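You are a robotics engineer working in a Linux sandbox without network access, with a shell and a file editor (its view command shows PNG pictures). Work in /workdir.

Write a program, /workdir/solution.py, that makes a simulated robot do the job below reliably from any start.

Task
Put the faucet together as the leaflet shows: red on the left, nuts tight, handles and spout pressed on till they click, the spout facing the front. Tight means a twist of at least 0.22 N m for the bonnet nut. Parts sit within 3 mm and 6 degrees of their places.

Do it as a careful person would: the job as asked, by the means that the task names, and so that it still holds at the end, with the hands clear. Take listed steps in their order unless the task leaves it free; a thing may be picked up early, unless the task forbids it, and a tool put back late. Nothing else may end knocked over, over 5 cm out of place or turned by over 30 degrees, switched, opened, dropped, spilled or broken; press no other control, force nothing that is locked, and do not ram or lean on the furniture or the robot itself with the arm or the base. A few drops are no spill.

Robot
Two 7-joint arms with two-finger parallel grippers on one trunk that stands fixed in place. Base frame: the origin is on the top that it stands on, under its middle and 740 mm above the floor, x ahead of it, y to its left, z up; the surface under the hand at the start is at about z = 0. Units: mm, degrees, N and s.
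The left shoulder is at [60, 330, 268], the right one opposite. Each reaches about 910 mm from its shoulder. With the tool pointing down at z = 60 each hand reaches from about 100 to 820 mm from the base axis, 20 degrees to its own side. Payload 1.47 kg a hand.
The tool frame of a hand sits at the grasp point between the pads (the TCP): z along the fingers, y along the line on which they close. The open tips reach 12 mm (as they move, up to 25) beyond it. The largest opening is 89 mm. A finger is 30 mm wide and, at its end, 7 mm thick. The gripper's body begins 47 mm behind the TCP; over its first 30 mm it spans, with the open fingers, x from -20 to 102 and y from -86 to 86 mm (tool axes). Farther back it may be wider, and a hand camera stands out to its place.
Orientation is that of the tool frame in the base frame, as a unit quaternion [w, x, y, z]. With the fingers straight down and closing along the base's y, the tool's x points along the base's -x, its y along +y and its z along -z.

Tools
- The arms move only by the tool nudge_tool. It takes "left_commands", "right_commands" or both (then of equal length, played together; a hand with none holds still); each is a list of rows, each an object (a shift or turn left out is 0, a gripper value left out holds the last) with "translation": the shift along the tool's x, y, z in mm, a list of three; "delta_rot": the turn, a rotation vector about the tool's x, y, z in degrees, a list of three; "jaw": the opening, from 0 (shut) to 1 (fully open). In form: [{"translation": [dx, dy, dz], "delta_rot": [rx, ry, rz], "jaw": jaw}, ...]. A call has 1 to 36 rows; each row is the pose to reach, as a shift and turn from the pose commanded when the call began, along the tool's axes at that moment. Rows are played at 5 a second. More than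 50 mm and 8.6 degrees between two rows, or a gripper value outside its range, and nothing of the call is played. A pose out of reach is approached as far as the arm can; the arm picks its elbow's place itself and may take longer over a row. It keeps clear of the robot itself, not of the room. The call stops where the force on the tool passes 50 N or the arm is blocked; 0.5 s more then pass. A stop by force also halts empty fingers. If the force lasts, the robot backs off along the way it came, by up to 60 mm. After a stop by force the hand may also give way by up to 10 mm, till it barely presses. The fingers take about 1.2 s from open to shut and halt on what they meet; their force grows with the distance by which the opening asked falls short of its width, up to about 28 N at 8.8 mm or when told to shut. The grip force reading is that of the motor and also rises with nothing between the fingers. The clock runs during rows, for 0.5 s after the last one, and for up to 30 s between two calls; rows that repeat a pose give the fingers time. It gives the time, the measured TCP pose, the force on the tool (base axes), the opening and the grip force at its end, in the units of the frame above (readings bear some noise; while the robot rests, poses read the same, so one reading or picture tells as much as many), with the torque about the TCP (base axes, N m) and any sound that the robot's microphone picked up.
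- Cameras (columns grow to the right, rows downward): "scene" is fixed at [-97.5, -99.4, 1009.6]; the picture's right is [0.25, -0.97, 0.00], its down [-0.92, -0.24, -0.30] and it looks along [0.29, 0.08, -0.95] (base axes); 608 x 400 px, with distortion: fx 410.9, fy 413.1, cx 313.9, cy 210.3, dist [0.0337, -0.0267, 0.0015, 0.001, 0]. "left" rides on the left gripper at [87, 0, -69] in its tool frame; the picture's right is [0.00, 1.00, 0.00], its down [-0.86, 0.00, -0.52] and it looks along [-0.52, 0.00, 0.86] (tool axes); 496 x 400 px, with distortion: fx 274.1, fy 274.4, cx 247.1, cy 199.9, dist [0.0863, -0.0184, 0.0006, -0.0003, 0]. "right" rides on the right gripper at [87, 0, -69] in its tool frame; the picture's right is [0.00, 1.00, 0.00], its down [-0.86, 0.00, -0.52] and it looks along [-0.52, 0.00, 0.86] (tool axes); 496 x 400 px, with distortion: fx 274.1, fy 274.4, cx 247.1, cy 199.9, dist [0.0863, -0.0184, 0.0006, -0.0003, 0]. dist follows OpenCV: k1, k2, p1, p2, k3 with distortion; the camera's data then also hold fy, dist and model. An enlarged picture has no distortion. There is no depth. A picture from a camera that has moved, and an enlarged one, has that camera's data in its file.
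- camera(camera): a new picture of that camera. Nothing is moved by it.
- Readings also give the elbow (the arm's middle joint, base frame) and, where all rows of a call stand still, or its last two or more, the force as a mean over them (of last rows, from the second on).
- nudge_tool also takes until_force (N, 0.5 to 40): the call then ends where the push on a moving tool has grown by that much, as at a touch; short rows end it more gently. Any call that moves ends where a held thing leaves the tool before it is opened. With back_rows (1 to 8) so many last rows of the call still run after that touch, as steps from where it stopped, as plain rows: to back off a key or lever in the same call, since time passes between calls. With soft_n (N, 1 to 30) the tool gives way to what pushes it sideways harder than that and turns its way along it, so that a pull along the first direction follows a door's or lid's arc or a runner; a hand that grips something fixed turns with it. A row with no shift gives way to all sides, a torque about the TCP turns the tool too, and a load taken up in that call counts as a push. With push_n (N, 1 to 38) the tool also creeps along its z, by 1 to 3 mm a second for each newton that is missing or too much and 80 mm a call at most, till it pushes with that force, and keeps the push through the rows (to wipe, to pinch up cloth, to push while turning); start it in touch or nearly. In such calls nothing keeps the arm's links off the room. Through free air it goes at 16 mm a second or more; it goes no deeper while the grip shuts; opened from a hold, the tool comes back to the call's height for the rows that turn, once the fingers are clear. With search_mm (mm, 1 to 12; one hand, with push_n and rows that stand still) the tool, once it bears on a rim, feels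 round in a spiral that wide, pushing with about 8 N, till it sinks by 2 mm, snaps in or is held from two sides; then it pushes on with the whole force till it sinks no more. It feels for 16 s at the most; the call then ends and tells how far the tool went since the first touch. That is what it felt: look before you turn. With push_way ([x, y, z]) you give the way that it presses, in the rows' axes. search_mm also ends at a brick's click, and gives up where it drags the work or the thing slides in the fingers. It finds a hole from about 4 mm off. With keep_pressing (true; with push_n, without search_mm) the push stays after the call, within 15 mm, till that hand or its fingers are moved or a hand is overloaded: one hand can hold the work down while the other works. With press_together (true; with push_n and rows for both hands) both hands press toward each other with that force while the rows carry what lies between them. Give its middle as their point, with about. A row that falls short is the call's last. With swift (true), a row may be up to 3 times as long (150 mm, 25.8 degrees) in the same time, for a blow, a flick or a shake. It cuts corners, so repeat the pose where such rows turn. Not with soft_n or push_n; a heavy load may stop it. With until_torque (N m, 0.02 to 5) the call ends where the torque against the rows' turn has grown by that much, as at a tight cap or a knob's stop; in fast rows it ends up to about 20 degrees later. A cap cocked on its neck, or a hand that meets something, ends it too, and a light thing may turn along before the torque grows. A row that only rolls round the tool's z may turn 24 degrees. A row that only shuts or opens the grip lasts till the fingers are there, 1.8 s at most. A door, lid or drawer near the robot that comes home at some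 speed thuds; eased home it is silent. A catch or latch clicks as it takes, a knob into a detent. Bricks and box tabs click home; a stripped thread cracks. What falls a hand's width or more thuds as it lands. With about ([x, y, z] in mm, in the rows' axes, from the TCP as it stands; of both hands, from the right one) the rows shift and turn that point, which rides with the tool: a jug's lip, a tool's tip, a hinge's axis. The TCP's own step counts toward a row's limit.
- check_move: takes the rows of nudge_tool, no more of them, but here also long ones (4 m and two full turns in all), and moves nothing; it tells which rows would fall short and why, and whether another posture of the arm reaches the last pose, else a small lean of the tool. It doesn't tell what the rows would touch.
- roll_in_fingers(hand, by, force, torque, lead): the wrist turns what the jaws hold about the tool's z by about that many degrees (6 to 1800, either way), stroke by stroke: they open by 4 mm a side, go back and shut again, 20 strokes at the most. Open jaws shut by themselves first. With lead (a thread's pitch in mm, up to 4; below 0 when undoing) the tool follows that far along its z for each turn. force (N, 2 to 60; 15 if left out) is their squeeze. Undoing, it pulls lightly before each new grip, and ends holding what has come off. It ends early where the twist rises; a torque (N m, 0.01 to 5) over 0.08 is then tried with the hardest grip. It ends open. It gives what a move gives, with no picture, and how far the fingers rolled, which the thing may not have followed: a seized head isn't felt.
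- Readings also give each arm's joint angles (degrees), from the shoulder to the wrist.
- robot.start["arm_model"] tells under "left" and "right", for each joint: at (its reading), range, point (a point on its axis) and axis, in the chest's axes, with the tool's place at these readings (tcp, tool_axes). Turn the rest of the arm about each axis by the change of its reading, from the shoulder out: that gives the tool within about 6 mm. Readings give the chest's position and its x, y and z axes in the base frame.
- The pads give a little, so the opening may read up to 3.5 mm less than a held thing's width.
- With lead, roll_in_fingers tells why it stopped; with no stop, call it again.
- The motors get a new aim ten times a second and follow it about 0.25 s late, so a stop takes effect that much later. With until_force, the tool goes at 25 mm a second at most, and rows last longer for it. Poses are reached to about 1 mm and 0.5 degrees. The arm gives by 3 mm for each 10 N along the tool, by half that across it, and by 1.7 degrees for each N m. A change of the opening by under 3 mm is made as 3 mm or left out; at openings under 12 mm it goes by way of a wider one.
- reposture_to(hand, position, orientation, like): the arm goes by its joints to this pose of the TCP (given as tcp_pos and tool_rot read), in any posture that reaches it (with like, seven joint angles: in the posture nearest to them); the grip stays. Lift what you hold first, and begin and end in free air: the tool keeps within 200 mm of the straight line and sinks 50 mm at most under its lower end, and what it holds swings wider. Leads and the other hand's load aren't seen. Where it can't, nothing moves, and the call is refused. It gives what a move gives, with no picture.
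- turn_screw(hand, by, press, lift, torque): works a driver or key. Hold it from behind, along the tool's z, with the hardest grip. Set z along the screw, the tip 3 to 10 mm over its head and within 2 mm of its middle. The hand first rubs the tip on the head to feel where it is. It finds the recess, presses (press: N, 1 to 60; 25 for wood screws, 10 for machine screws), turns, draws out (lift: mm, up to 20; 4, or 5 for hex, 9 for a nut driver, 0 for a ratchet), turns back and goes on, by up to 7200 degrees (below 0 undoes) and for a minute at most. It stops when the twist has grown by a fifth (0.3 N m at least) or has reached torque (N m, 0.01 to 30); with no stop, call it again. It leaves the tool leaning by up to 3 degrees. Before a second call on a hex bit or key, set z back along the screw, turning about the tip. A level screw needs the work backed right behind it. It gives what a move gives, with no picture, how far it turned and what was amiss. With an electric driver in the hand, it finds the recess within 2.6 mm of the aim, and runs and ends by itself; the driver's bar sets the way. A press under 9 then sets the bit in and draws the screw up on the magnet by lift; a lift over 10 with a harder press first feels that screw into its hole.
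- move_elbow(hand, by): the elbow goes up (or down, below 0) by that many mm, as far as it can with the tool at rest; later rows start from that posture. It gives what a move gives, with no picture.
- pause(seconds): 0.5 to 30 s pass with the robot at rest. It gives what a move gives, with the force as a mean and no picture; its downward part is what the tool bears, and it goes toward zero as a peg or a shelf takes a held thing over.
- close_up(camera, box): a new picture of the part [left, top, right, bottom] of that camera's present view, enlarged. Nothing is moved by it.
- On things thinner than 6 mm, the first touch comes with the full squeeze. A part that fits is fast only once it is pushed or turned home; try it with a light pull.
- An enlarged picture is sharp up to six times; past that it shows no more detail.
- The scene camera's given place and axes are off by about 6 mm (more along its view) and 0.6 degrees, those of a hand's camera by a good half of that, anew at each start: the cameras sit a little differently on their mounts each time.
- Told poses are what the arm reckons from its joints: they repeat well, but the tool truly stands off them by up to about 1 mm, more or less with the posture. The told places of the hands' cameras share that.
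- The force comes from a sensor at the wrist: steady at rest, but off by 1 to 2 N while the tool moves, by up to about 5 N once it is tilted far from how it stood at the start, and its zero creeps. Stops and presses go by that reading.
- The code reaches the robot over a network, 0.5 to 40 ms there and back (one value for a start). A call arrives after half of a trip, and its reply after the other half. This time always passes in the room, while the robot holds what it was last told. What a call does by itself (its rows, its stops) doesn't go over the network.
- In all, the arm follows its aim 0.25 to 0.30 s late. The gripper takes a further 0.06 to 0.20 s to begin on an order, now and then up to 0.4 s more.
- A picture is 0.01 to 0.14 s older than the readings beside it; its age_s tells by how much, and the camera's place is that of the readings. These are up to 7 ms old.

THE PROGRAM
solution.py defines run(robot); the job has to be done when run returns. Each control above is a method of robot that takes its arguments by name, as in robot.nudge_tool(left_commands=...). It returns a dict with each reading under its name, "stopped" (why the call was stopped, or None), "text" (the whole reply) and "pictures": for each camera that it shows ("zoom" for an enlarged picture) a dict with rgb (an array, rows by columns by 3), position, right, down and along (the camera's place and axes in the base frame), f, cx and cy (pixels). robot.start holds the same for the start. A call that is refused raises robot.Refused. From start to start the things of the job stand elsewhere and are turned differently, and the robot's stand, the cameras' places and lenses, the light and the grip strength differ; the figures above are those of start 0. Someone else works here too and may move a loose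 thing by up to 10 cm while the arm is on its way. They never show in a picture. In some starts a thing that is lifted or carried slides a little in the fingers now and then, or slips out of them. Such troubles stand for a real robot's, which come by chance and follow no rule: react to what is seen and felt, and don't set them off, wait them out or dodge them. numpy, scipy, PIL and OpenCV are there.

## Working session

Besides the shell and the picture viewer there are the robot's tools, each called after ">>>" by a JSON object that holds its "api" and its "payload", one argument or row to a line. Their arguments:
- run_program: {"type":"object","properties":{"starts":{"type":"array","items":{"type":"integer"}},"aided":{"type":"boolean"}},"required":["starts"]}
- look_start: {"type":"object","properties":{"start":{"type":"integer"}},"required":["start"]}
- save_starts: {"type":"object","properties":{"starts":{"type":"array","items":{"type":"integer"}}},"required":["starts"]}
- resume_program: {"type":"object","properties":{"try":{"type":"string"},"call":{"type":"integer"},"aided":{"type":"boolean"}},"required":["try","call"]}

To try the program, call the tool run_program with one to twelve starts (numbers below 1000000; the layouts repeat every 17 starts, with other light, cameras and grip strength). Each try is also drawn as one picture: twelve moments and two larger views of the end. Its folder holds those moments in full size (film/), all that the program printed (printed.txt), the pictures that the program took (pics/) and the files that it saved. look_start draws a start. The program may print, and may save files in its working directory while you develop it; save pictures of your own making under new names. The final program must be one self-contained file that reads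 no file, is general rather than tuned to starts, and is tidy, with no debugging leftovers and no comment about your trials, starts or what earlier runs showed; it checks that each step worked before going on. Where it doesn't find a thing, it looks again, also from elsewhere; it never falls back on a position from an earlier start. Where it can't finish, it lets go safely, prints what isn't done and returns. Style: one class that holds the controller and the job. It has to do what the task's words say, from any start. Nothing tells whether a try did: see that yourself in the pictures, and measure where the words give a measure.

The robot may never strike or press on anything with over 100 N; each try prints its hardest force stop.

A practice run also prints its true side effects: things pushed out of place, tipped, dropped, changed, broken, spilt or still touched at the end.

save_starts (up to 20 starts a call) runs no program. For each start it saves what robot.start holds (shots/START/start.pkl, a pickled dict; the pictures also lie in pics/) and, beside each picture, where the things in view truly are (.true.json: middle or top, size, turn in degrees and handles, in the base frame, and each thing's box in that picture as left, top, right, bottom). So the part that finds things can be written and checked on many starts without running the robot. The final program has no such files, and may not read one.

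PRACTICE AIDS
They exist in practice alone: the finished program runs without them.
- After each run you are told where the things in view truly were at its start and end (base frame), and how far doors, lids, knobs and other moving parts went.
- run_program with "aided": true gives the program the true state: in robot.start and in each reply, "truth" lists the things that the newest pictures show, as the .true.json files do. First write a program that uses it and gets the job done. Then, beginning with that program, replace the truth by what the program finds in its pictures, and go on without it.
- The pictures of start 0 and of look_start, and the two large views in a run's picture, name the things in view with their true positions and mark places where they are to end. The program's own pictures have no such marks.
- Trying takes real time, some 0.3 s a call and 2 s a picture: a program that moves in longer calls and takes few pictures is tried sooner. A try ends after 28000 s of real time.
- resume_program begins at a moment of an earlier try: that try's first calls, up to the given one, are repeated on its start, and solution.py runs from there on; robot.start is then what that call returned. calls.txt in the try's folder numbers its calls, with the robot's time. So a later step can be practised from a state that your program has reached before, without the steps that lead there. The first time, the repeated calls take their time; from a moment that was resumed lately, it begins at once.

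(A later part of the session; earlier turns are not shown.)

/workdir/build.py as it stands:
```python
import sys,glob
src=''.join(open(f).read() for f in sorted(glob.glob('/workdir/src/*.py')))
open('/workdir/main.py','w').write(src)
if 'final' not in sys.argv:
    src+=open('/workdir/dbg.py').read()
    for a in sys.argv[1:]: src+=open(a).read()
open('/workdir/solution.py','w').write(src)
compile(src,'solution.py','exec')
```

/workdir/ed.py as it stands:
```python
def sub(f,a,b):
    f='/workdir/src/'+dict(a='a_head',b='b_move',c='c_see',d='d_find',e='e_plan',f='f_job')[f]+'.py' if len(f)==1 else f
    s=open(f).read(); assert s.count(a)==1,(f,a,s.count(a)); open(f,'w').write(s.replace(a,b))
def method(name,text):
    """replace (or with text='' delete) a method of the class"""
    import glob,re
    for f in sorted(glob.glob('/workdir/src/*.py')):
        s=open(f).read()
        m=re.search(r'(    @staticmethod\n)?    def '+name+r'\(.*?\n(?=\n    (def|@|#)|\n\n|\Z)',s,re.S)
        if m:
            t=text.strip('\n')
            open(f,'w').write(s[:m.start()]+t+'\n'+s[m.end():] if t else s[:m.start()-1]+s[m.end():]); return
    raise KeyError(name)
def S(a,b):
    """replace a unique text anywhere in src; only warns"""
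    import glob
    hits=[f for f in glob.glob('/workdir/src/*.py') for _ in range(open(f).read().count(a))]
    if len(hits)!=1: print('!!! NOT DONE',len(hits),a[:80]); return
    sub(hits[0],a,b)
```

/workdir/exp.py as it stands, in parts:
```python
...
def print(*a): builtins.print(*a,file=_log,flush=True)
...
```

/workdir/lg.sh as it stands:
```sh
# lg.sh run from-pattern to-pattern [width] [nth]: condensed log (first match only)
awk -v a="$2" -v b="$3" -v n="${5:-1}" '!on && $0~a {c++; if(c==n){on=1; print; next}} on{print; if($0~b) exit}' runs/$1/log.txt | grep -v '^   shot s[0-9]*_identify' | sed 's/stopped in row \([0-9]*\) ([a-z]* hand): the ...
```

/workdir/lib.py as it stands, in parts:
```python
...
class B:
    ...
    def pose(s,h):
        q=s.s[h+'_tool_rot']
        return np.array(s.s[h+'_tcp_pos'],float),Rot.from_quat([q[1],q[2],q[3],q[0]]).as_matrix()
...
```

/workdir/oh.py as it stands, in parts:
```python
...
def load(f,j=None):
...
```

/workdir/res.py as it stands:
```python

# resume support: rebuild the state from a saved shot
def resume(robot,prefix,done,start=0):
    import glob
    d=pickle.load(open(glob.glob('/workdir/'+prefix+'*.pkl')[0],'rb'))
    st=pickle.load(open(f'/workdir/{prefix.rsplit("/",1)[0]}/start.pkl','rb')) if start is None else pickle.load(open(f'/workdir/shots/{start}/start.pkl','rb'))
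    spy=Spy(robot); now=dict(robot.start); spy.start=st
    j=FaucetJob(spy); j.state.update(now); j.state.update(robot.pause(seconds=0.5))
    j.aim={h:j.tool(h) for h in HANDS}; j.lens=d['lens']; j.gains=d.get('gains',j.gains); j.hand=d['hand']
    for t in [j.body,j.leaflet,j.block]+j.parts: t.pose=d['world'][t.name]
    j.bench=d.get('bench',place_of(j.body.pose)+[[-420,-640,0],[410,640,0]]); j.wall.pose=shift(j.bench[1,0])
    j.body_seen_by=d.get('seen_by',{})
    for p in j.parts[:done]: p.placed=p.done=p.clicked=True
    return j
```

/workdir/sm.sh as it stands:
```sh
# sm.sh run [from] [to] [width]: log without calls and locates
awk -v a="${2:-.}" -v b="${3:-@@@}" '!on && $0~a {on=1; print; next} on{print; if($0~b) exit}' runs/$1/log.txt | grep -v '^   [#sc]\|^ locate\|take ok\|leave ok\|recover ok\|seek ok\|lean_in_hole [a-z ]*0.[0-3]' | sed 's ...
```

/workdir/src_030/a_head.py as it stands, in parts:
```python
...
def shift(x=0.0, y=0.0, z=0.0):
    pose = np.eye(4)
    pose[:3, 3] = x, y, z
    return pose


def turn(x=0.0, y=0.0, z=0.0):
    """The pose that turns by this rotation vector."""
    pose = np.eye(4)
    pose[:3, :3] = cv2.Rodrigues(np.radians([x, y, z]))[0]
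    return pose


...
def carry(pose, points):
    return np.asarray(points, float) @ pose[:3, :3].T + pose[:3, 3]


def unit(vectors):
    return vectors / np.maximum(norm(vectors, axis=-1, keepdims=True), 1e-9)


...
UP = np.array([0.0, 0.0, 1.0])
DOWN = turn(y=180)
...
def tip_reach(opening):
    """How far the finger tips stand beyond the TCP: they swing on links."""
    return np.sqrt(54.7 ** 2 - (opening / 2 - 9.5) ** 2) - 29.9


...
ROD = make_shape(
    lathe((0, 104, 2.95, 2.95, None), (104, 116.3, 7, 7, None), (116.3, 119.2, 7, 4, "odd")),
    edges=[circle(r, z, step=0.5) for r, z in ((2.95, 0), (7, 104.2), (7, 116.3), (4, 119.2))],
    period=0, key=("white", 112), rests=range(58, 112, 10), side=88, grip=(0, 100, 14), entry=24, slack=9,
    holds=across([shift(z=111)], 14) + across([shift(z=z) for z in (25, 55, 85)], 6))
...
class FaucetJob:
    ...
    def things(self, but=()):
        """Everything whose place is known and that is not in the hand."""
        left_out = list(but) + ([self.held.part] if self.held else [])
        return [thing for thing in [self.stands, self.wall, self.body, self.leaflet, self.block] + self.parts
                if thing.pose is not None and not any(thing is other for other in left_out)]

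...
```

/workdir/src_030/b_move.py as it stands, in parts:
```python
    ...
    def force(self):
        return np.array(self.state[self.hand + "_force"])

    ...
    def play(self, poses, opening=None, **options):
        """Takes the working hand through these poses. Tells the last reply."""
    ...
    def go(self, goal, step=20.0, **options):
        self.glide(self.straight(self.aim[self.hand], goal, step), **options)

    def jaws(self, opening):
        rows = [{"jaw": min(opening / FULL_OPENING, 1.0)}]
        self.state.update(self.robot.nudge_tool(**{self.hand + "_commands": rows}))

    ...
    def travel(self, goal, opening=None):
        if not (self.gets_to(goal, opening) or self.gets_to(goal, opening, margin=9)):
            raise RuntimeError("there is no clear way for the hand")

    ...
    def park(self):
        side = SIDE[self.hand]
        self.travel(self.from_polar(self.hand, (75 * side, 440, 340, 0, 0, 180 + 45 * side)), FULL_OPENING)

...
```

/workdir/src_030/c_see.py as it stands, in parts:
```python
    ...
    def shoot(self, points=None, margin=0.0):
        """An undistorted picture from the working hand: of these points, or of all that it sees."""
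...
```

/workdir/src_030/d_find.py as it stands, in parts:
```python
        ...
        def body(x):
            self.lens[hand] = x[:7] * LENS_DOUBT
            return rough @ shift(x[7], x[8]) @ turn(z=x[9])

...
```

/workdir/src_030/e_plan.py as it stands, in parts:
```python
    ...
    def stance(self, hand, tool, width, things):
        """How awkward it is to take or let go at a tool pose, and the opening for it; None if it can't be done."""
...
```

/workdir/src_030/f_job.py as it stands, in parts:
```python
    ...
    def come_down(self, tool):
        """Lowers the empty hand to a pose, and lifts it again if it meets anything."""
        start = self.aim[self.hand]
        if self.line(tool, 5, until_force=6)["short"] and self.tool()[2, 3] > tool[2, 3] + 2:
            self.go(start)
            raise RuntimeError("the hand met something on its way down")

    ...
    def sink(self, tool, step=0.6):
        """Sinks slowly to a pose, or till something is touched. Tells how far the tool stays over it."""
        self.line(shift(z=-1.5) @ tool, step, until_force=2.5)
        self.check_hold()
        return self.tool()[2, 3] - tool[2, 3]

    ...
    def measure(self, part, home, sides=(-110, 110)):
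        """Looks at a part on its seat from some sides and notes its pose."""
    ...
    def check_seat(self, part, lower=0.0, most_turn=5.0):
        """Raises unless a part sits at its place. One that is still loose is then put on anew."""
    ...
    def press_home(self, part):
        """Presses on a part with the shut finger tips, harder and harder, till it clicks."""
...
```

View /workdir/runs/030_start68/film.png

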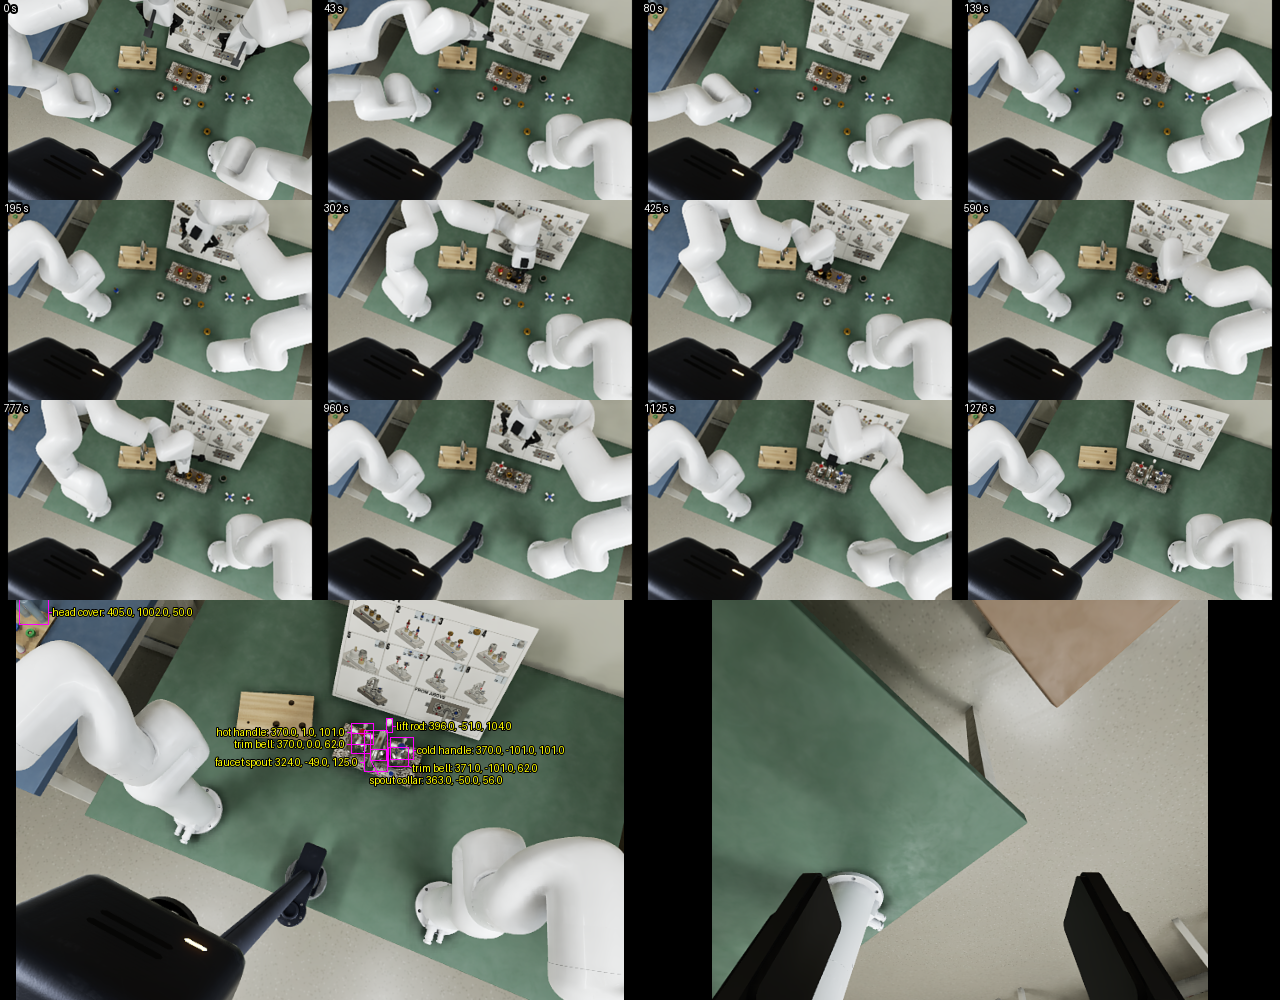

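```bash
cd /workdir && for n in 73 68; do sh lg.sh 030_start$n '^ measure spout \\[' '^ press_home' 150; done; sh lg.sh 030_start68 'look_in_hand lift' '^ measure' 150; grep -h "^ measure .* handle" runs/030_*/log.txt | sed 's/.*,\([-0-9.]*\)\] (.*/\1/' | tr '\n' ' '
```

```text
 measure spout [-0.5,0.1,0.2][-0.4,3.4,0.0]
   #662 1156.4 l nudge12  [272.1,0.2,251.4][0.0,-0.3,119.9] F[0.0,0.5,-0.4] o88.3 g0.0  
   #663 1158.3 l nudge1  [272.1,0.2,251.3][0.0,-0.3,119.9] F[0.1,0.5,-0.4] o0.0 g19.8  
   #664 1159.2 l nudge2  [272.4,0.4,236.1][0.0,-0.3,119.9] F[0.0,0.5,-0.4] o0.0 g19.6  
   #665 1161.8 l nudge10 {'until_force': 4} [271.5,-0.8,225.1][0.2,0.4,119.7] F[-0.8,0.5,3.2] o0.0 g20.2  
   #666 1162.9 l nudge3  [271.4,-1.3,224.9][0.2,0.5,119.7] F[-1.5,0.5,6.2] o0.0 g19.7  
   #667 1164.1 l nudge3  [271.0,-1.5,224.9][0.3,0.6,119.9] F[-1.8,0.8,7.8] o0.0 g19.9  
   #668 1165.2 l nudge3  [271.3,-1.9,224.9][0.3,0.6,119.9] F[-1.7,2.0,10.0] o0.0 g19.9  
   #669 1166.4 l nudge3  [271.1,-1.7,224.8][0.3,0.7,119.9] F[-2.5,1.4,11.2] o0.0 g19.8  
   #670 1167.5 l nudge3  [271.0,-1.8,224.7][0.3,0.7,119.9] F[-2.6,1.9,12.9] o0.0 g20.0  
   #671 1168.6 l nudge3  [271.0,-2.0,224.6][0.3,0.7,119.9] F[-2.8,2.3,14.6] o0.0 g20.0  
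   #672 1169.8 l nudge3  [270.6,-1.8,224.4][0.4,0.7,119.9] F[-3.2,1.8,15.6] o0.0 g19.9  
   #673 1170.9 l nudge3  [271.0,-1.8,224.2][0.4,0.9,119.9] F[-3.1,2.0,17.2] o0.0 g19.4  
   #674 1172.1 l nudge3  [271.0,-1.9,224.2][0.4,1.0,120.0] F[-1.6,2.9,18.6] o0.0 g19.6  
   #675 1173.2 l nudge3  [271.0,-2.1,224.2][0.4,1.0,120.0] F[-1.9,3.5,20.5] o0.0 g19.9  
   #676 1174.3 l nudge3  [271.0,-2.2,224.1][0.2,1.0,120.1] F[-2.2,2.8,23.2] o0.0 g19.8  
   #677 1175.5 l nudge3  [270.9,-2.6,224.2][0.1,1.1,120.2] F[-2.6,3.7,25.0] o0.0 g19.7  
   #678 1176.6 l nudge3  [270.9,-2.5,224.1][0.3,1.4,120.3] F[-2.4,2.6,26.1] o0.0 g20.0  
   #679 1177.8 l nudge3  [270.9,-2.6,224.1][0.3,1.4,120.3] F[-2.8,3.2,27.9] o0.0 g19.3  
   #680 1178.9 l nudge3  [270.9,-2.4,224.0][0.2,1.5,120.3] F[-0.6,2.3,28.8] o0.0 g19.6  
   #681 1180.1 l nudge3  [270.9,-2.4,224.0][0.2,1.5,120.3] F[-1.1,3.0,30.6] o0.0 g20.4  
   #682 1181.2 l nudge3  [270.9,-2.5,223.9][0.2,1.5,120.3] F[-1.5,3.7,32.3] o0.0 g20.0  
   #683 1182.3 l nudge3  [270.9,-2.5,223.8][0.3,1.8,120.3] F[-1.8,3.4,35.4] o0.0 g19.8  
   #684 1183.5 l nudge3  [274.3,-1.5,224.4][0.4,1.9,120.5] F[3.3,5.2,37.9] o0.0 g20.1  ['heard: snap']
   #685 1184.4 l nudge2  [275.5,-1.1,224.6][-0.3,2.2,120.5] F[12.0,-2.8,21.9] o0.0 g19.8  
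   #686 1185.4 l nudge2  [275.3,-0.8,224.7][-0.2,1.9,120.3] F[9.7,-4.8,13.9] o0.0 g19.4  
   #687 1186.3 l nudge2  [274.6,0.0,225.0][-0.1,1.4,120.3] F[7.1,-2.6,10.5] o0.0 g19.4  
   #688 1187.2 l nudge2  [276.3,1.2,226.3][-0.2,1.2,120.4] F[8.6,0.0,9.0] o0.0 g19.4  
   #689 1188.8 l nudge5  [270.8,2.7,243.8][0.1,0.2,120.0] F[0.1,0.5,-0.6] o0.0 g20.2  
 press_home ok
 measure spout [0.2,-0.4,0.0][-0.0,3.1,0.2]
   #710 1158.6 r nudge12  [321.9,-50.2,251.6][0.2,0.2,-135.0] F[0.0,0.1,0.1] o88.8 g0.0  
   #711 1160.5 r nudge1  [321.9,-50.3,251.6][0.2,0.2,-135.0] F[-0.1,0.3,-0.1] o0.0 g21.2  
   #712 1161.5 r nudge2  [321.5,-50.4,236.4][0.1,0.1,-135.0] F[-0.3,0.1,0.0] o0.0 g20.9  
   #713 1164.4 r nudge10 {'until_force': 4} [321.0,-50.1,225.1][0.1,-0.0,-135.0] F[-0.7,0.2,1.0] o0.0 g20.7 STOP10
   #714 1165.6 r nudge3  [320.9,-50.0,224.9][0.1,-0.0,-135.0] F[-0.8,0.2,2.3] o0.0 g20.6  
   #715 1166.7 r nudge3  [321.0,-49.8,224.8][0.0,0.1,-135.0] F[-1.0,0.1,3.9] o0.0 g20.8  
   #716 1167.9 r nudge3  [321.2,-50.1,224.2][0.2,0.2,-135.0] F[-0.1,-0.3,5.3] o0.0 g20.8  
   #717 1169.0 r nudge3  [321.1,-49.9,224.2][0.1,0.2,-135.0] F[-0.4,-0.4,7.1] o0.0 g20.3  
   #718 1170.2 r nudge3  [321.4,-49.2,224.3][0.1,0.2,-135.0] F[-1.0,-0.6,8.9] o0.0 g20.8  
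   #719 1171.3 r nudge3  [321.4,-49.1,224.3][-0.0,0.3,-135.0] F[-2.4,-0.2,10.8] o0.0 g20.5  
   #720 1172.5 r nudge3  [321.2,-48.6,224.0][-0.0,0.3,-135.0] F[-3.4,-0.6,14.2] o0.0 g20.0  
   #721 1173.6 r nudge3  [321.2,-48.3,224.0][-0.0,0.5,-135.0] F[-2.5,-0.7,15.4] o0.0 g21.1  
   #722 1174.8 r nudge3  [321.1,-48.4,223.9][-0.0,0.5,-135.0] F[-3.7,-0.5,16.9] o0.0 g20.5  
   #723 1176.0 r nudge3  [321.1,-48.4,223.9][0.1,0.7,-135.0] F[-2.3,0.0,17.6] o0.0 g20.5  
   #724 1177.1 r nudge3  [321.1,-48.2,224.0][0.1,0.7,-135.1] F[-2.2,-1.4,19.6] o0.0 g20.7  
   #725 1178.3 r nudge3  [321.1,-48.1,224.0][0.1,0.7,-135.0] F[-3.6,-1.2,21.6] o0.0 g20.4  
   #726 1179.4 r nudge3  [325.8,-49.1,225.1][0.3,1.4,-135.4] F[7.8,-3.2,23.1] o0.0 g20.4  ['heard: snap']
   #727 1180.4 r nudge2  [325.9,-49.2,225.1][0.3,1.3,-135.3] F[8.5,0.9,14.5] o0.0 g20.5  
   #728 1181.3 r nudge2  [326.6,-50.0,226.4][0.4,1.2,-135.2] F[8.7,0.1,11.8] o0.0 g20.2  
   #729 1182.3 r nudge2  [325.1,-50.2,226.5][0.4,0.8,-135.1] F[4.7,1.5,8.0] o0.0 g20.4  
   #730 1183.2 r nudge2  [324.6,-50.6,226.4][0.3,0.6,-135.1] F[2.9,0.7,7.3] o0.0 g21.1  
   #731 1184.8 r nudge5  [322.0,-51.4,247.2][0.1,0.1,-135.0] F[-0.4,0.3,-0.1] o0.0 g21.0  
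 press_home ok
 look_in_hand lift rod [0.5,0.5,-125.0][-1.1,0.6,120.0]
   shot s127_look_at_goal_lift_rod
 look_at_goal 0.30 -0.30
   #762 1236.6 l nudge6  [391.5,-49.2,196.2][-0.1,1.4,165.2] F[-0.6,-1.0,-0.1] o13.6 g27.9  
   #763 1244.3 l nudge36 {'until_force': 2.5} [391.0,-49.4,174.8][-0.1,1.4,165.1] F[-0.7,-0.9,-0.3] o13.6 g28.2  
   #764 1247.4 l nudge13 {'until_force': 2.5} [391.2,-49.5,168.9][-0.2,0.8,165.2] F[-0.8,-1.0,0.4] o13.6 g27.9 STOP13
 sink short -0.1 off [0.41 0.13]
   #765 1248.6 l nudge1  [391.2,-49.5,168.9][-0.2,0.8,165.2] F[-0.7,-1.1,0.2] o35.2 g0.1  
   #766 1250.9 l nudge9  [391.0,-49.7,219.2][-0.1,0.8,165.2] F[-0.7,-1.1,0.0] o35.5 g0.1  
 leave ok
   #768 1254.0 l nudge8  [430.0,-24.4,314.8][4.4,-9.7,-168.4] F[-0.5,-1.1,-0.2] o88.8 g0.1  
   #769 1255.8 l repos0  [429.4,-24.4,315.1][4.6,-9.7,-168.5] F[-0.6,-1.4,0.0] o88.8 g0.1  
   shot s128_measure_lift_rod
   #772 1260.7 l nudge21  [361.4,-83.3,315.6][-4.9,-9.7,70.8] F[-0.4,-1.1,0.0] o88.8 g0.1  
   shot s129_measure_lift_rod
 lean_in_hole lift rod 0.84 [390.5,-49.4,44.0][1.5,3.8,0.7] from [392.5,-50.0,44.0][0.0,0.0,0.1]
 measure lift rod [-2.0,0.6,0.0][1.5,3.8,0.6]
0.1 0.3 -0.0 0.0 -0.1 -0.2 0.1 0.3 0.4 0.4 -0.0 -0.7 0.3 0.3 0.1 0.1 0.0 -0.1 -0.1 -0.1 -0.4 -0.3 0.1 0.1 -0.2 -0.2 -0.1 -0.0 -0.1 -0.1 -0.3 -0.3 -0.3 -0.3 -0.2 0.2 0.1 0.2 -0.1 -0.0 
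```

```bash
cd /workdir && tail -8 runs/030_start68/calls.txt && cat > x1.py <<'E'
def run(robot):
    j=resume(robot,'runs/030_start68/s129',11,None)
    part=j.rod; home=j.body.pose@part.seat
    def look(tag):
        j.measure(part,home)
        s=j.shoot()
        t=[x for x in (s.truth or []) if 'rod' in str(x.get('name'))]
        print(tag,(carry(part.pose,ROD.middle)-carry(home,ROD.middle))[:2],[x.get('middle') for x in t])
    look('first')
    for k,(gap,down) in enumerate([(22,0),(22,0),(6,0),(6,0),(22,1),(22,1)]):
        axis=part.pose[:3,2]
        tools=[shift(*carry(home,(100+tip_reach(14))*UP))@turn(z=y)@DOWN for y in range(0,360,15)]
        tools=[t for t in tools if j.stance(j.hand,t,14,j.things(but=[part]))]
        tool=max(tools,key=lambda t:abs(t[:3,1]@axis))
        j.travel(shift(z=45)@tool,40); j.come_down(tool); j.jaws(0)
        if down: j.sink(shift(z=-2)@j.tool())
        j.jaws(14+gap); j.jaws(40); j.go(shift(z=45)@tool,8)
        look(f'{gap} {down} {len(tools)} {abs(tool[:3,1]@unit(axis*(1,1,0))):.2f}')
E
python3 build.py res.py x1.py
```

```text
771 1255.9 s check_move
772 1260.7 s nudge_tool
773 1260.7 s close_up
774 1266.0 s check_move
775 1267.0 s nudge_tool
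776 1267.1 s check_move
777 1274.0 s nudge_tool
778 1275.8 s reposture_to
```

>>> {"api": "resume_program", "payload": {
  "try": "030_start68",
  "call": 773,
  "aided": true
}}

```text
start 68: the program crashed; ended at 1397 s after 69 calls; force stops 0; side effects: fc rod is still touched; picture: runs/031_start68/film.png
truly, at the start (base frame, mm): hot cartridge middle [284.0, -5.0, 28.0], turned 160.0 degrees; trim bell middle [217.0, 51.0, 18.0], turned -128.0 degrees; cold cartridge middle [161.0, 274.0, 28.0], turned 174.0 degrees; trim bell middle [240.0, -87.0, 18.0], turned -48.0 degrees; spout collar middle [430.0, -221.0, 12.0], turned -44.0 degrees; lift rod middle [327.0, 302.0, 66.0], turned -72.0 degrees; bonnet nut middle [257.0, -159.0, 7.0], turned -119.0 degrees; hot handle middle [369.0, -370.0, 16.0], turned -88.0 degrees; bonnet nut middle [137.0, -233.0, 7.0], turned -98.0 degrees; cold handle middle [344.0, -281.0, 16.0], turned -123.0 degrees; faucet spout middle [382.0, 207.0, 84.0], turned -72.0 degrees; leaflet middle [602.0, -75.0, 133.0], turned -87.0 degrees; drilled block middle [375.0, 246.0, 14.0], turned -72.0 degrees
truly, at the end (base frame, mm): hot cartridge middle [370.0, 1.0, 73.0], turned 145.0 degrees; trim bell middle [371.0, -101.0, 62.0], turned -128.0 degrees; trim bell middle [370.0, 0.0, 62.0], turned -47.0 degrees; spout collar middle [363.0, -50.0, 56.0], turned 17.0 degrees; lift rod middle [395.0, -49.0, 104.0], turned -76.0 degrees; bonnet nut middle [370.0, 1.0, 68.0], turned -100.0 degrees; hot handle middle [370.0, 1.0, 101.0], turned 0.0 degrees; cold handle middle [370.0, -101.0, 101.0], turned -90.0 degrees; faucet spout middle [324.0, -49.0, 125.0], turned -92.0 degrees; leaflet middle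 [602.0, -75.0, 133.0], turned -87.0 degrees; drilled block middle [374.0, 246.0, 14.0], turned -72.0 degrees
first [ 2.   -0.86] [None]
22 0 9 0.78 [2.87 1.03] [None]
22 0 9 0.78 [ 2.02 -0.7 ] [None]
6 0 9 0.67 [1.98 1.01] [None]
6 0 9 0.80 [ 2.01 -1.11] [None]
Traceback (most recent call last):
  File "solution.py", line 1868, in run
    if down: j.sink(shift(z=-2)@j.tool())
             ~~~~~~^^^^^^^^^^^^^^^^^^^^^^
  File "solution.py", line 1815, in g
    try: r=f(self,*a,**k)
           ~^^^^^^^^^^^^^
  File "solution.py", line 1494, in sink
    self.check_hold()
    ~~~~~~~~~~~~~~~^^
  File "solution.py", line 1455, in check_hold
    raise RuntimeError("it is not in the fingers")
RuntimeError: it is not in the fingers
```

```bash
cd /workdir && sh lg.sh 031_start68 . @@@ 130 | grep -v "shot\|repos" | head -40; python3 -c "
import pickle,glob
for f in sorted(glob.glob('/workdir/runs/031_start68/*.pkl')):
    d=pickle.load(open(f,'rb')); print(f[-28:],[x for x in (d.get('truth') or []) if 'rod' in str(x)])"
```

```text
   #2 1266.7 l nudge21  [430.0,-23.5,314.6][4.8,-9.7,-168.5] F[-0.4,-1.5,0.1] o88.8 g0.0  
   #5 1271.6 l nudge21  [361.9,-83.1,315.3][-4.4,-9.7,70.8] F[-0.1,-1.6,0.0] o88.8 g0.1  
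 lean_in_hole lift rod 0.85 [390.5,-49.3,44.2][1.5,3.9,0.1] from [392.5,-50.0,44.0][0.0,0.0,0.1]
 measure lift rod [-2.0,0.7,0.2][1.5,3.9,-0.1]
   #9 1283.0 l nudge22  [392.9,-50.4,213.4][0.2,-0.2,-150.0] F[-0.5,-1.1,0.0] o39.7 g0.0  
   #10 1285.3 l nudge9 {'until_force': 6} [392.0,-49.9,168.0][0.1,-0.1,-150.0] F[-0.5,-1.4,0.0] o39.7 g0.0  
   #11 1286.7 l nudge1  [392.2,-49.9,169.1][0.2,-0.2,-150.0] F[-0.8,-1.4,0.2] o13.6 g27.7  
   #12 1288.0 l nudge1  [392.1,-49.9,168.2][0.2,-0.2,-150.0] F[-0.5,-1.3,0.0] o35.5 g0.1  
   #13 1289.0 l nudge1  [392.1,-49.9,169.4][0.2,-0.2,-150.0] F[-0.6,-1.4,0.2] o39.7 g0.1  
   #14 1291.0 l nudge7  [392.3,-50.3,213.7][0.2,-0.2,-150.0] F[-0.3,-1.3,0.0] o39.7 g0.1  
   #16 1293.8 l nudge7  [429.4,-24.6,314.9][4.6,-9.5,-168.5] F[-0.4,-1.2,0.0] o88.8 g0.2  
   #19 1298.8 l nudge21  [361.9,-84.2,315.1][-4.9,-9.8,70.9] F[-0.6,-0.9,0.2] o88.8 g0.0  
 lean_in_hole lift rod 0.84 [392.6,-50.1,44.1][-1.0,2.7,-0.5] from [392.5,-50.0,44.0][0.0,0.0,0.1]
 measure lift rod [0.1,-0.0,0.1][-1.0,2.7,-0.6]
   #23 1308.9 l nudge15  [392.5,-49.8,213.7][-0.2,-0.1,150.0] F[-0.7,-1.2,0.0] o40.0 g0.0  
   #24 1311.3 l nudge9 {'until_force': 6} [392.0,-50.0,169.1][-0.2,-0.1,150.0] F[-0.3,-1.2,0.1] o40.0 g0.1  
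   #25 1312.8 l nudge1  [392.1,-50.0,169.2][-0.2,-0.1,150.0] F[-0.3,-1.3,0.3] o14.1 g28.2  
   #26 1314.0 l nudge1  [392.1,-50.0,169.1][-0.2,-0.1,150.0] F[-0.2,-1.3,0.1] o36.5 g0.0  
   #27 1315.3 l nudge1  [392.1,-50.0,169.1][-0.2,-0.1,150.0] F[-0.3,-1.3,0.3] o40.3 g0.0  
   #28 1317.2 l nudge7  [391.9,-49.9,214.2][-0.2,-0.1,150.0] F[-0.3,-1.5,0.0] o40.3 g0.1  
   #30 1320.8 l nudge10  [429.7,-23.9,315.4][5.0,-9.6,-168.4] F[-0.2,-1.5,0.0] o88.8 g0.0  
   #33 1325.7 l nudge21  [362.8,-83.3,315.6][-4.6,-9.6,71.1] F[-0.4,-1.1,0.0] o88.8 g0.1  
 lean_in_hole lift rod 0.85 [390.3,-49.8,44.2][0.8,4.0,-0.1] from [392.5,-50.0,44.0][0.0,0.0,0.1]
 measure lift rod [-2.2,0.2,0.2][0.8,4.0,-0.2]
   #37 1337.2 l nudge22  [392.8,-49.6,213.3][-0.2,-0.2,-150.1] F[-0.5,-1.3,0.4] o39.7 g0.0  
   #38 1339.5 l nudge9 {'until_force': 6} [392.2,-50.5,168.2][-0.2,-0.2,-150.2] F[-0.5,-1.0,0.5] o39.7 g0.1  
   #39 1341.1 l nudge1  [392.2,-50.5,168.3][-0.2,-0.2,-150.2] F[-0.6,-0.9,0.6] o13.6 g27.7  
   #40 1342.0 l nudge1  [392.2,-50.5,168.3][-0.2,-0.2,-150.2] F[-0.6,-1.0,0.5] o20.3 g0.1  
   #41 1343.2 l nudge1  [392.2,-50.6,168.2][-0.2,-0.2,-150.2] F[-0.7,-1.0,0.5] o39.2 g0.1  
   #42 1345.1 l nudge7  [392.3,-49.8,213.5][-0.2,-0.2,-150.2] F[-0.3,-1.3,0.1] o39.2 g0.1  
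   #44 1348.1 l nudge7  [429.2,-24.4,315.2][4.8,-9.4,-168.3] F[-0.6,-1.0,0.2] o88.8 g0.1  
   #47 1353.0 l nudge21  [362.0,-83.5,315.4][-4.9,-9.7,70.8] F[-0.7,-0.9,0.1] o88.8 g0.1  
 lean_in_hole lift rod 0.85 [391.5,-50.3,44.0][-1.2,2.9,0.2] from [392.5,-50.0,44.0][0.0,0.0,0.1]
 measure lift rod [-1.1,-0.3,-0.0][-1.2,2.9,0.1]
   #51 1363.4 l nudge15  [391.8,-50.0,213.4][0.1,-0.2,150.1] F[-0.6,-1.5,-0.1] o40.3 g0.1  
   #52 1365.7 l nudge9 {'until_force': 6} [392.7,-50.0,168.2][0.1,-0.2,150.0] F[-0.5,-1.3,0.0] o40.3 g0.1  
   #53 1367.3 l nudge1  [392.8,-50.1,169.3][0.1,-0.2,150.0] F[-0.5,-1.2,0.2] o14.1 g27.8  
   #54 1368.4 l nudge1  [392.7,-49.9,168.8][0.1,-0.2,150.0] F[-0.7,-0.9,-0.1] o20.3 g0.0  
   #55 1369.6 l nudge1  [392.7,-49.8,168.8][0.1,-0.2,150.0] F[-0.8,-1.0,0.0] o40.3 g0.0  
   #56 1371.5 l nudge7  [392.3,-50.1,213.5][0.1,-0.2,150.0] F[-0.5,-1.1,0.2] o40.3 g0.0  
68/s001_measure_lift_rod.pkl [{'name': 'lift rod', 'centre': [396.0, -51.0, 104.0], 'size': [14.0, 14.0, 119.0], 'yaw': -75.0, 'tilt': 3, 'foot_top_z': [44.0, 164.0]}]
68/s002_measure_lift_rod.pkl [{'name': 'lift rod', 'centre': [396.0, -51.0, 104.0], 'size': [14.0, 14.0, 119.0], 'yaw': -75.0, 'tilt': 3, 'foot_top_z': [44.0, 164.0]}]
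art68/s003_look_lift_rod.pkl [{'name': 'lift rod', 'centre': [396.0, -51.0, 104.0], 'size': [14.0, 14.0, 119.0], 'yaw': -75.0, 'tilt': 3, 'foot_top_z': [44.0, 164.0]}]
68/s004_measure_lift_rod.pkl [{'name': 'lift rod', 'centre': [396.0, -49.0, 104.0], 'size': [14.0, 14.0, 119.0], 'yaw': -76.0, 'tilt': 3, 'foot_top_z': [44.0, 163.0]}]
68/s005_measure_lift_rod.pkl [{'name': 'lift rod', 'centre': [396.0, -49.0, 104.0], 'size': [14.0, 14.0, 119.0], 'yaw': -76.0, 'tilt': 3, 'foot_top_z': [44.0, 163.0]}]
art68/s006_look_lift_rod.pkl [{'name': 'lift rod', 'centre': [396.0, -49.0, 104.0], 'size': [14.0, 14.0, 119.0], 'yaw': -76.0, 'tilt': 3, 'foot_top_z': [44.0, 163.0]}]
68/s007_measure_lift_rod.pkl [{'name': 'lift rod', 'centre': [396.0, -51.0, 104.0], 'size': [14.0, 14.0, 119.0], 'yaw': -76.0, 'tilt': 3, 'foot_top_z': [44.0, 163.0]}]
68/s008_measure_lift_rod.pkl [{'name': 'lift rod', 'centre': [396.0, -51.0, 104.0], 'size': [14.0, 14.0, 119.0], 'yaw': -76.0, 'tilt': 3, 'foot_top_z': [44.0, 163.0]}]
art68/s009_look_lift_rod.pkl [{'name': 'lift rod', 'centre': [396.0, -51.0, 104.0], 'size': [14.0, 14.0, 119.0], 'yaw': -76.0, 'tilt': 3, 'foot_top_z': [44.0, 163.0]}]
68/s010_measure_lift_rod.pkl [{'name': 'lift rod', 'centre': [395.0, -49.0, 104.0], 'size': [14.0, 14.0, 119.0], 'yaw': -76.0, 'tilt': 3, 'foot_top_z': [44.0, 163.0]}]
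68/s011_measure_lift_rod.pkl [{'name': 'lift rod', 'centre': [395.0, -49.0, 104.0], 'size': [14.0, 14.0, 119.0], 'yaw': -76.0, 'tilt': 3, 'foot_top_z': [44.0, 163.0]}]
art68/s012_look_lift_rod.pkl [{'name': 'lift rod', 'centre': [395.0, -49.0, 104.0], 'size': [14.0, 14.0, 119.0], 'yaw': -76.0, 'tilt': 3, 'foot_top_z': [44.0, 163.0]}]
68/s013_measure_lift_rod.pkl [{'name': 'lift rod', 'centre': [396.0, -51.0, 104.0], 'size': [14.0, 14.0, 119.0], 'yaw': -76.0, 'tilt': 3, 'foot_top_z': [44.0, 164.0]}]
68/s014_measure_lift_rod.pkl [{'name': 'lift rod', 'centre': [396.0, -51.0, 104.0], 'size': [14.0, 14.0, 119.0], 'yaw': -76.0, 'tilt': 3, 'foot_top_z': [44.0, 164.0]}]
art68/s015_look_lift_rod.pkl [{'name': 'lift rod', 'centre': [396.0, -51.0, 104.0], 'size': [14.0, 14.0, 119.0], 'yaw': -76.0, 'tilt': 3, 'foot_top_z': [44.0, 164.0]}]
```

```bash
cd /workdir && cat > x1.py <<'E'
def run(robot):
    j=resume(robot,'runs/030_start68/s129',11,None)
    part=j.rod; home=j.body.pose@part.seat
    def tr():
        s=j.shoot()
        return [(x['centre'][:2],x['tilt']) if 'tilt' in x else x['centre'][:2] for x in (s.truth or []) if 'rod' in str(x.get('name'))]
    def look(tag):
        j.measure(part,home)
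        print(tag,(carry(part.pose,110*UP)-carry(home,110*UP))[:2],tr())
    look('first')
    for k,(gap,down) in enumerate([(22,0),(22,0),(22,0),(6,0),(6,0),(22,1),(22,1),(22,-1),(22,-1)]):
        off=(carry(part.pose,110*UP)-carry(home,110*UP))*(1,1,0)
        tools=[shift(*carry(home,(100+tip_reach(14))*UP))@turn(z=y)@DOWN for y in range(0,360,15)]
        tools=[t for t in tools if j.stance(j.hand,t,14,j.things(but=[part]))]
        tool=max(tools,key=lambda t:abs(t[1,1]))
        j.travel(shift(*off+45*UP)@tool,40); j.come_down(shift(*off)@tool); j.jaws(0)
        j.go(shift(*-off)@j.aim[j.hand],1)
        if down: j.go(shift(z=-down)@j.aim[j.hand])
        a=tr()
        j.jaws(14+gap); b=tr(); j.jaws(40); j.go(shift(z=45)@tool,8)
        look(f'{gap} {down} held {a} open {b}')
    j.park()
E
python3 build.py res.py x1.py
```

```text
(no output)
```

>>> {"api": "resume_program", "payload": {
  "try": "030_start68",
  "call": 773,
  "aided": true
}}

```text
start 68: the program ran to its end; ended at 1586 s after 177 calls; force stops 0; side effects: none; picture: runs/032_start68/film.png
truly, at the start (base frame, mm): hot cartridge middle [284.0, -5.0, 28.0], turned 160.0 degrees; trim bell middle [217.0, 51.0, 18.0], turned -128.0 degrees; cold cartridge middle [161.0, 274.0, 28.0], turned 174.0 degrees; trim bell middle [240.0, -87.0, 18.0], turned -48.0 degrees; spout collar middle [430.0, -221.0, 12.0], turned -44.0 degrees; lift rod middle [327.0, 302.0, 66.0], turned -72.0 degrees; bonnet nut middle [257.0, -159.0, 7.0], turned -119.0 degrees; hot handle middle [369.0, -370.0, 16.0], turned -88.0 degrees; bonnet nut middle [137.0, -233.0, 7.0], turned -98.0 degrees; cold handle middle [344.0, -281.0, 16.0], turned -123.0 degrees; faucet spout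 middle [382.0, 207.0, 84.0], turned -72.0 degrees; leaflet middle [602.0, -75.0, 133.0], turned -87.0 degrees; drilled block middle [375.0, 246.0, 14.0], turned -72.0 degrees
truly, at the end (base frame, mm): trim bell middle [371.0, -101.0, 62.0], turned -128.0 degrees; trim bell middle [370.0, 0.0, 62.0], turned -47.0 degrees; spout collar middle [363.0, -50.0, 56.0], turned 17.0 degrees; lift rod middle [393.0, -50.0, 104.0], turned -78.0 degrees; hot handle middle [370.0, 1.0, 101.0], turned 0.0 degrees; cold handle middle [370.0, -101.0, 101.0], turned -90.0 degrees; faucet spout middle [324.0, -49.0, 125.0], turned -92.0 degrees; head cover middle [405.0, 1002.0, 50.0], turned -90.0 degrees
first [ 5.47 -2.3 ] [([396.0, -51.0], 3)]
22 0 held [([393.0, -50.0], 0)] open [([392.0, -50.0], 0)] [-0.43 -0.08] [([392.0, -50.0], 0)]
22 0 held [([392.0, -50.0], 0)] open [([395.0, -51.0], 3)] [ 3.62 -2.85] [([395.0, -51.0], 3)]
22 0 held [([393.0, -50.0], 1)] open [([395.0, -48.0], 2)] [3.17 2.7 ] [([395.0, -48.0], 2)]
6 0 held [([393.0, -50.0], 1)] open [([395.0, -48.0], 3)] [4.77 3.  ] [([395.0, -48.0], 3)]
6 0 held [([393.0, -50.0], 0)] open [([396.0, -51.0], 3)] [ 5.31 -2.19] [([396.0, -51.0], 3)]
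22 1 held [([393.0, -50.0], 1)] open [([396.0, -50.0], 3)] [5.62 0.5 ] [([396.0, -50.0], 3)]
22 1 held [([393.0, -50.0], 0)] open [([395.0, -49.0], 3)] [4.91 2.92] [([395.0, -49.0], 3)]
22 -1 held [([393.0, -50.0], 0)] open [([395.0, -51.0], 3)] [ 5.21 -2.59] [([395.0, -51.0], 3)]
22 -1 held [([393.0, -50.0], 0)] open [([393.0, -50.0], 0)] [-0.4  -0.12] [([393.0, -50.0], 0)]
```

```bash
cd /workdir && cat > e2.py <<'E'
from ed import *
method('push','''
    def push(self, lowest, force, steady=0.0):
        """Pushes down step by step, to a height, a force or a click. Tells if it clicked.

        The tool gives way to the sides. Steady is the share of its drift that each step takes back.
        """
        start = self.tool()
        for _ in range(60):
            load = self.force() - self.unloaded
            if load[2] > force or self.tool()[2, 3] < lowest:
                break
            aside = 0.12 * load[:2] + steady * (start - self.tool())[:2, 3]
            if "snap" in self.play([shift(*aside, -1.2) @ self.aim[self.hand]] * 3)["text"]:
                return True
        return False
''')
S('''self.push(tool[2, 3] - 8, 41)''','''self.push(tool[2, 3] - 8, 41, steady=0.6)''')
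E
python3 e2.py; grep -h "snap" runs/0[23]*/log.txt | grep -v "#.* \[2[67][0-9]\.\|#.* \[32[2-9].*,22[0-9]\." | sed 's/.*F\[[^,]*,[^,]*,\([^]]*\)\].*/\1/' | sort -n | tr '\n' ' '; echo; grep -h -B1 "snap" runs/02[6-9]*/log.txt runs/030*/log.txt | grep -v "snap\|^--" | sed 's/.*F\[[^,]*,[^,]*,\([^]]*\)\].*/\1/' | sort -n | tr '\n' ' '; echo; grep -n "shot s.*measure_spout$" runs/030_start73/log.txt; sed -n 658,664p runs/030_start73/calls.txt; sh lg.sh 030_start65 'choose hot bonnet' 'install ok' 170 | head -40
```

```text
16.7 17.0 17.1 17.5 18.1 18.7 18.7 18.8 19.3 19.4 19.5 19.9 20.4 20.5 20.8 20.8 20.9 21.1 21.8 21.9 22.0 22.0 22.0 22.6 23.0 23.1 23.2 23.4 23.4 23.4 23.5 23.6 24.4 24.4 24.7 24.8 25.0 25.3 25.3 25.6 25.9 26.4 26.6 26.9 26.9 26.9 27.1 27.2 27.3 28.0 28.3 28.9 28.9 29.0 29.3 30.3 
15.3 15.7 16.0 16.6 16.8 16.8 17.0 17.4 17.6 17.7 17.7 17.8 18.3 18.4 18.8 18.9 19.7 19.8 20.5 20.7 20.7 20.9 21.0 21.1 21.4 21.6 21.6 21.7 22.4 22.4 22.8 23.3 23.5 23.6 23.7 23.8 24.4 24.5 24.5 24.6 24.6 24.8 24.8 24.8 25.1 25.2 25.8 25.8 26.3 26.9 27.2 27.3 27.4 27.4 27.4 27.7 28.1 28.1 28.4 28.6 28.9 29.8 30.3 30.4 30.5 30.5 30.9 31.9 32.1 32.2 33.7 35.4 35.7 36.3 
737:   shot s150_measure_spout
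740:   shot s151_measure_spout
773:   shot s152_measure_spout
775:   shot s153_measure_spout
658 1147.7 s nudge_tool
659 1149.0 s reposture_to
660 1149.0 s close_up
661 1153.4 s check_move
662 1156.4 s nudge_tool
663 1158.3 s nudge_tool
664 1159.2 s nudge_tool
 choose hot bonnet nut left take [167.2,-226.7,31.5][0.0,-26.0,-165.0] 3.5 o56 leave [322.9,48.8,97.5][0.0,-26.0,134.9] 4.2 o56 drop 0
   #265 348.4 l nudge36  [308.5,-164.1,227.5][-1.3,-23.2,-161.6] F[-0.4,0.4,-0.1] o88.8 g0.0  
   #266 349.8 l nudge10  [171.9,-224.4,215.5][-0.5,-25.7,-164.6] F[-0.3,0.3,0.2] o88.8 g0.1  ['left hand out of reach,approached as far as the arm can: row 4 (row 4: the 
 !take: a move ended early: out of reach
 !install: a move ended early: out of reach
   check left left hand would fall short: row 1, 2, 3, 4, 5 (row 1: the arm would meet the other arm; short by 4.0 mm and 0.0 degrees; no clear posture reaches the last p
   check left left hand would fall short: row 2, 3, 4, 5 (row 2: the arm would meet the other arm; short by 9.0 mm and 0.0 degrees; no clear posture reaches the last pose
   #270 352.0 l nudge8  [194.1,-204.2,239.7][-0.4,-25.8,-164.7] F[-0.5,0.3,0.2] o88.8 g0.1  
 recover ok
 choose none
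 choose none
 choose hot bonnet nut left take [166.3,-225.1,31.5][0.0,-26.0,-135.0] 3.8 o56 leave [322.4,48.5,97.5][0.0,-26.0,135.1] 4.2 o56 drop 0
   #275 361.4 l nudge9  [166.1,-225.7,76.8][0.4,-26.4,-135.3] F[-0.5,0.6,0.5] o88.8 g0.0  
   #276 362.4 l move_0 {'by': 150} [166.3,-225.9,76.8][0.4,-26.4,-135.3] F[-0.4,0.6,0.2] o88.8 g0.0  ['left hand out of reach,approached as far as the arm can: row 1']
   shot s090_glance
   shot s091_look_again_hot_bonnet_nut
 locate hot bonnet nut 0.88 [162.6,-227.4,0.0][0.0,0.0,0.0] from [163.8,-227.6,0.0][0.0,0.0,0.0]
   #279 364.1 l nudge1  [166.1,-225.8,76.7][0.4,-26.4,-135.3] F[-0.3,0.6,0.3] o56.1 g0.2  
   #280 365.0 l nudge2  [165.4,-225.4,76.5][0.4,-26.4,-135.3] F[-0.4,0.7,0.2] o56.1 g0.1  
   #281 367.6 l nudge10 {'until_force': 6} [164.7,-225.2,31.7][0.1,-26.2,-135.1] F[-0.6,0.6,0.5] o56.1 g0.0  
   #282 368.9 l nudge1  [164.9,-225.1,31.4][0.1,-25.9,-135.1] F[-0.7,0.4,0.4] o34.0 g28.3  
   shot s092_held_shots
 look_at_grip hot bonnet nut [-10.5,-0.2,-29.7][19.0,-18.1,131.9]
   #284 371.2 l nudge8  [164.8,-225.2,73.4][0.1,-25.9,-135.1] F[-0.6,0.6,0.0] o34.0 g28.2  
 take ok
   #286 375.8 l nudge20  [322.2,47.5,184.0][0.0,-26.0,135.3] F[-0.7,0.6,-0.3] o34.0 g27.8  
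   shot s093_held_shots
 look_in_hand hot bonnet nut [-10.6,-0.3,-29.8][19.1,-18.1,131.9]
   shot s094_look_at_goal_hot_bonnet_nut
 look_at_goal -0.90 -0.60
   #289 378.0 l nudge6  [321.6,47.5,137.2][0.1,-25.9,134.8] F[-0.6,0.7,0.0] o34.0 g27.6  
   #290 385.8 l nudge36 {'until_force': 2.5} [321.6,47.6,115.9][0.0,-26.0,134.9] F[-0.5,0.2,0.1] o34.0 g28.3  
   #291 392.4 l nudge33 {'until_force': 2.5} [321.8,47.5,99.3][0.0,-26.0,134.9] F[-0.8,0.2,0.6] o34.0 g27.9 STOP31
 sink short 1.9 off [ 0.49 -0.13]
   #292 393.6 l nudge1  [321.8,47.5,99.3][0.0,-26.0,134.9] F[-0.8,0.3,0.4] o55.6 g0.1  
   #293 395.9 l nudge9  [337.1,31.9,144.4][0.0,-26.0,134.9] F[-0.6,0.4,0.2] o55.6 g0.1  
 leave ok
   #295 400.4 l nudge18  [320.2,51.0,139.3][-0.2,0.2,-135.0] F[-0.6,0.4,0.3] o45.6 g0.0  
   #296 402.9 l nudge10 {'until_force': 6} [319.6,51.0,94.1][-0.3,0.2,-135.0] F[-0.7,0.1,0.3] o45.6 g0.0  
   #297 411.7 l roll_0 {'by': 180,'lead': 1.5,'torque': 0.32} [320.1,51.4,93.3][0.1,-0.1,44.8] F[-0.9,0.3,0.4] o50.8 g0.0  ['fingers rolled: 180.0','strokes: 2']
```

```bash
cd /workdir && python3 -c "
from ed import *
S('8, 41, steady','8, 43, steady')" && cat > x1.py <<'E'
def run(robot):
    j=resume(robot,'runs/030_start73/s151',9,None)
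    part=j.spout; part.placed=True; part.pose=j.body.pose@part.seat
    j.press_home(part); j.check_seat(part)
    j.park()
E
python3 build.py res.py x1.py; sh sm.sh 030_start65 'choose spout collar' 'install ok' | head -30;  sh lg.sh 030_start65 'choose spout collar' 'recover ok' 150
```

```text
 choose spout collar right take [483.6,-187.2,38.8][0,0,-165] 0.0 o56.4 leave [313.4,0.5,82.8][0,-0,-105.1] 1.3 o56.4 drop 13 (12.5s)
 !take: it is not in the fingers
 !install: it is not in the fingers
 fallen_pose spout collar [ 431.97 -163.58   12.  ] 0.89 [431.8,-163.8,-0.6][0.2,-0.1,5.2] (2.1s)
 choose spout collar right take [431.8,-163.9,38.1][0,-0,-159.8] 0.1 o56.4 leave [313.4,0.5,82.8][0,-0,-105.1] 1.3 o56.4 drop 13 (16.5s)
 look_at_grip spout collar [-0.1,-0.1,-38.7][0,0,165] (0.8s)
 look_in_hand spout collar [-0.8,0.2,-42.4][0.2,-0.7,165] (0.8s)
 look_at_goal 0.15 0.15 (0.9s)
 sink short -1.9 off [ 0.16 -0.18] (6.8s)
 measure spout collar [0.3,0.6,-0.4][0,0,-0] (8.5s)
 install ok (90.9s)
 choose spout collar right take [483.6,-187.2,38.8][0.0,0.0,-165.0] 0.0 o56.4 leave [313.4,0.5,82.8][0.0,-0.0,-105.1] 1.3 o56.4 drop 13
   #438 810.5 r nudge10  [483.3,-187.4,84.0][0.1,-0.0,-164.9] F[-0.8,-0.4,0.5] o88.4 g0.1  
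   shot s118_glance
   shot s119_look_again_spout_collar
 locate spout collar 0.92 [484.1,-187.4,0.0][0.0,0.0,0.0] from [483.6,-187.2,0.0][0.0,0.0,0.0]
   #441 812.0 r nudge1  [483.3,-187.5,83.9][0.1,-0.0,-164.9] F[-0.9,-0.4,0.3] o56.5 g0.0  
   #442 813.0 r nudge2  [484.9,-187.3,83.9][0.1,-0.0,-164.9] F[-1.0,-0.3,0.7] o56.5 g0.0  
   #443 815.5 r nudge10 {'until_force': 6} [484.1,-187.5,38.6][0.1,-0.0,-164.9] F[-0.9,-0.3,0.5] o56.5 g0.1  
   #444 817.3 r nudge1  [484.0,-187.3,38.5][0.1,-0.0,-164.9] F[-0.8,-0.3,0.5] o0.0 g22.5  
 !take: it is not in the fingers
 !install: it is not in the fingers
   #445 818.0 r nudge1  [484.0,-187.3,38.6][0.1,-0.0,-164.9] F[-1.1,-0.2,0.7] o0.0 g22.4  
   #446 819.4 r nudge1  [484.0,-187.4,38.6][0.1,-0.0,-164.9] F[-0.7,-0.2,0.5] o40.7 g0.2  
   #448 822.2 r nudge11  [483.9,-187.3,98.9][0.1,-0.0,-164.9] F[-1.0,-0.2,0.2] o40.7 g0.1  
 recover ok
```

>>> {"api": "resume_program", "payload": {
  "try": "030_start73",
  "call": 660,
  "aided": true
}}

```text
start 73: the program ran to its end; ended at 1211 s after 40 calls; force stops 0; side effects: none; picture: runs/033_start73/film.png
truly, at the start (base frame, mm): hot cartridge middle [224.0, 58.0, 28.0], turned 104.0 degrees; trim bell middle [425.0, -8.0, 18.0], turned -170.0 degrees; cold cartridge middle [419.0, 278.0, 28.0], turned 7.0 degrees; spout collar middle [509.0, -361.0, 12.0], turned -164.0 degrees; lift rod middle [194.0, 376.0, 66.0], turned -66.0 degrees; bonnet nut middle [342.0, -234.0, 7.0], turned -89.0 degrees; hot handle middle [384.0, -332.0, 16.0], turned -150.0 degrees; bonnet nut middle [122.0, -188.0, 7.0], turned 133.0 degrees; cold handle middle [478.0, -203.0, 16.0], turned -90.0 degrees; faucet spout middle [258.0, 287.0, 84.0], turned -66.0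 degrees; leaflet middle [592.0, 89.0, 133.0], turned -86.0 degrees; drilled block middle [247.0, 326.0, 14.0], turned -66.0 degrees
truly, at the end (base frame, mm): trim bell middle [321.0, 50.0, 62.0], turned 175.0 degrees; cold cartridge middle [320.0, -51.0, 73.0], turned -38.0 degrees; trim bell middle [320.0, -52.0, 62.0], turned -73.0 degrees; spout collar middle [313.0, 1.0, 56.0], turned -96.0 degrees; lift rod middle [194.0, 376.0, 66.0], turned -66.0 degrees; hot handle middle [320.0, 51.0, 101.0], turned -90.0 degrees; cold handle middle [320.0, -51.0, 101.0], turned 0.0 degrees; faucet spout middle [274.0, -1.0, 125.0], turned -88.0 degrees
```

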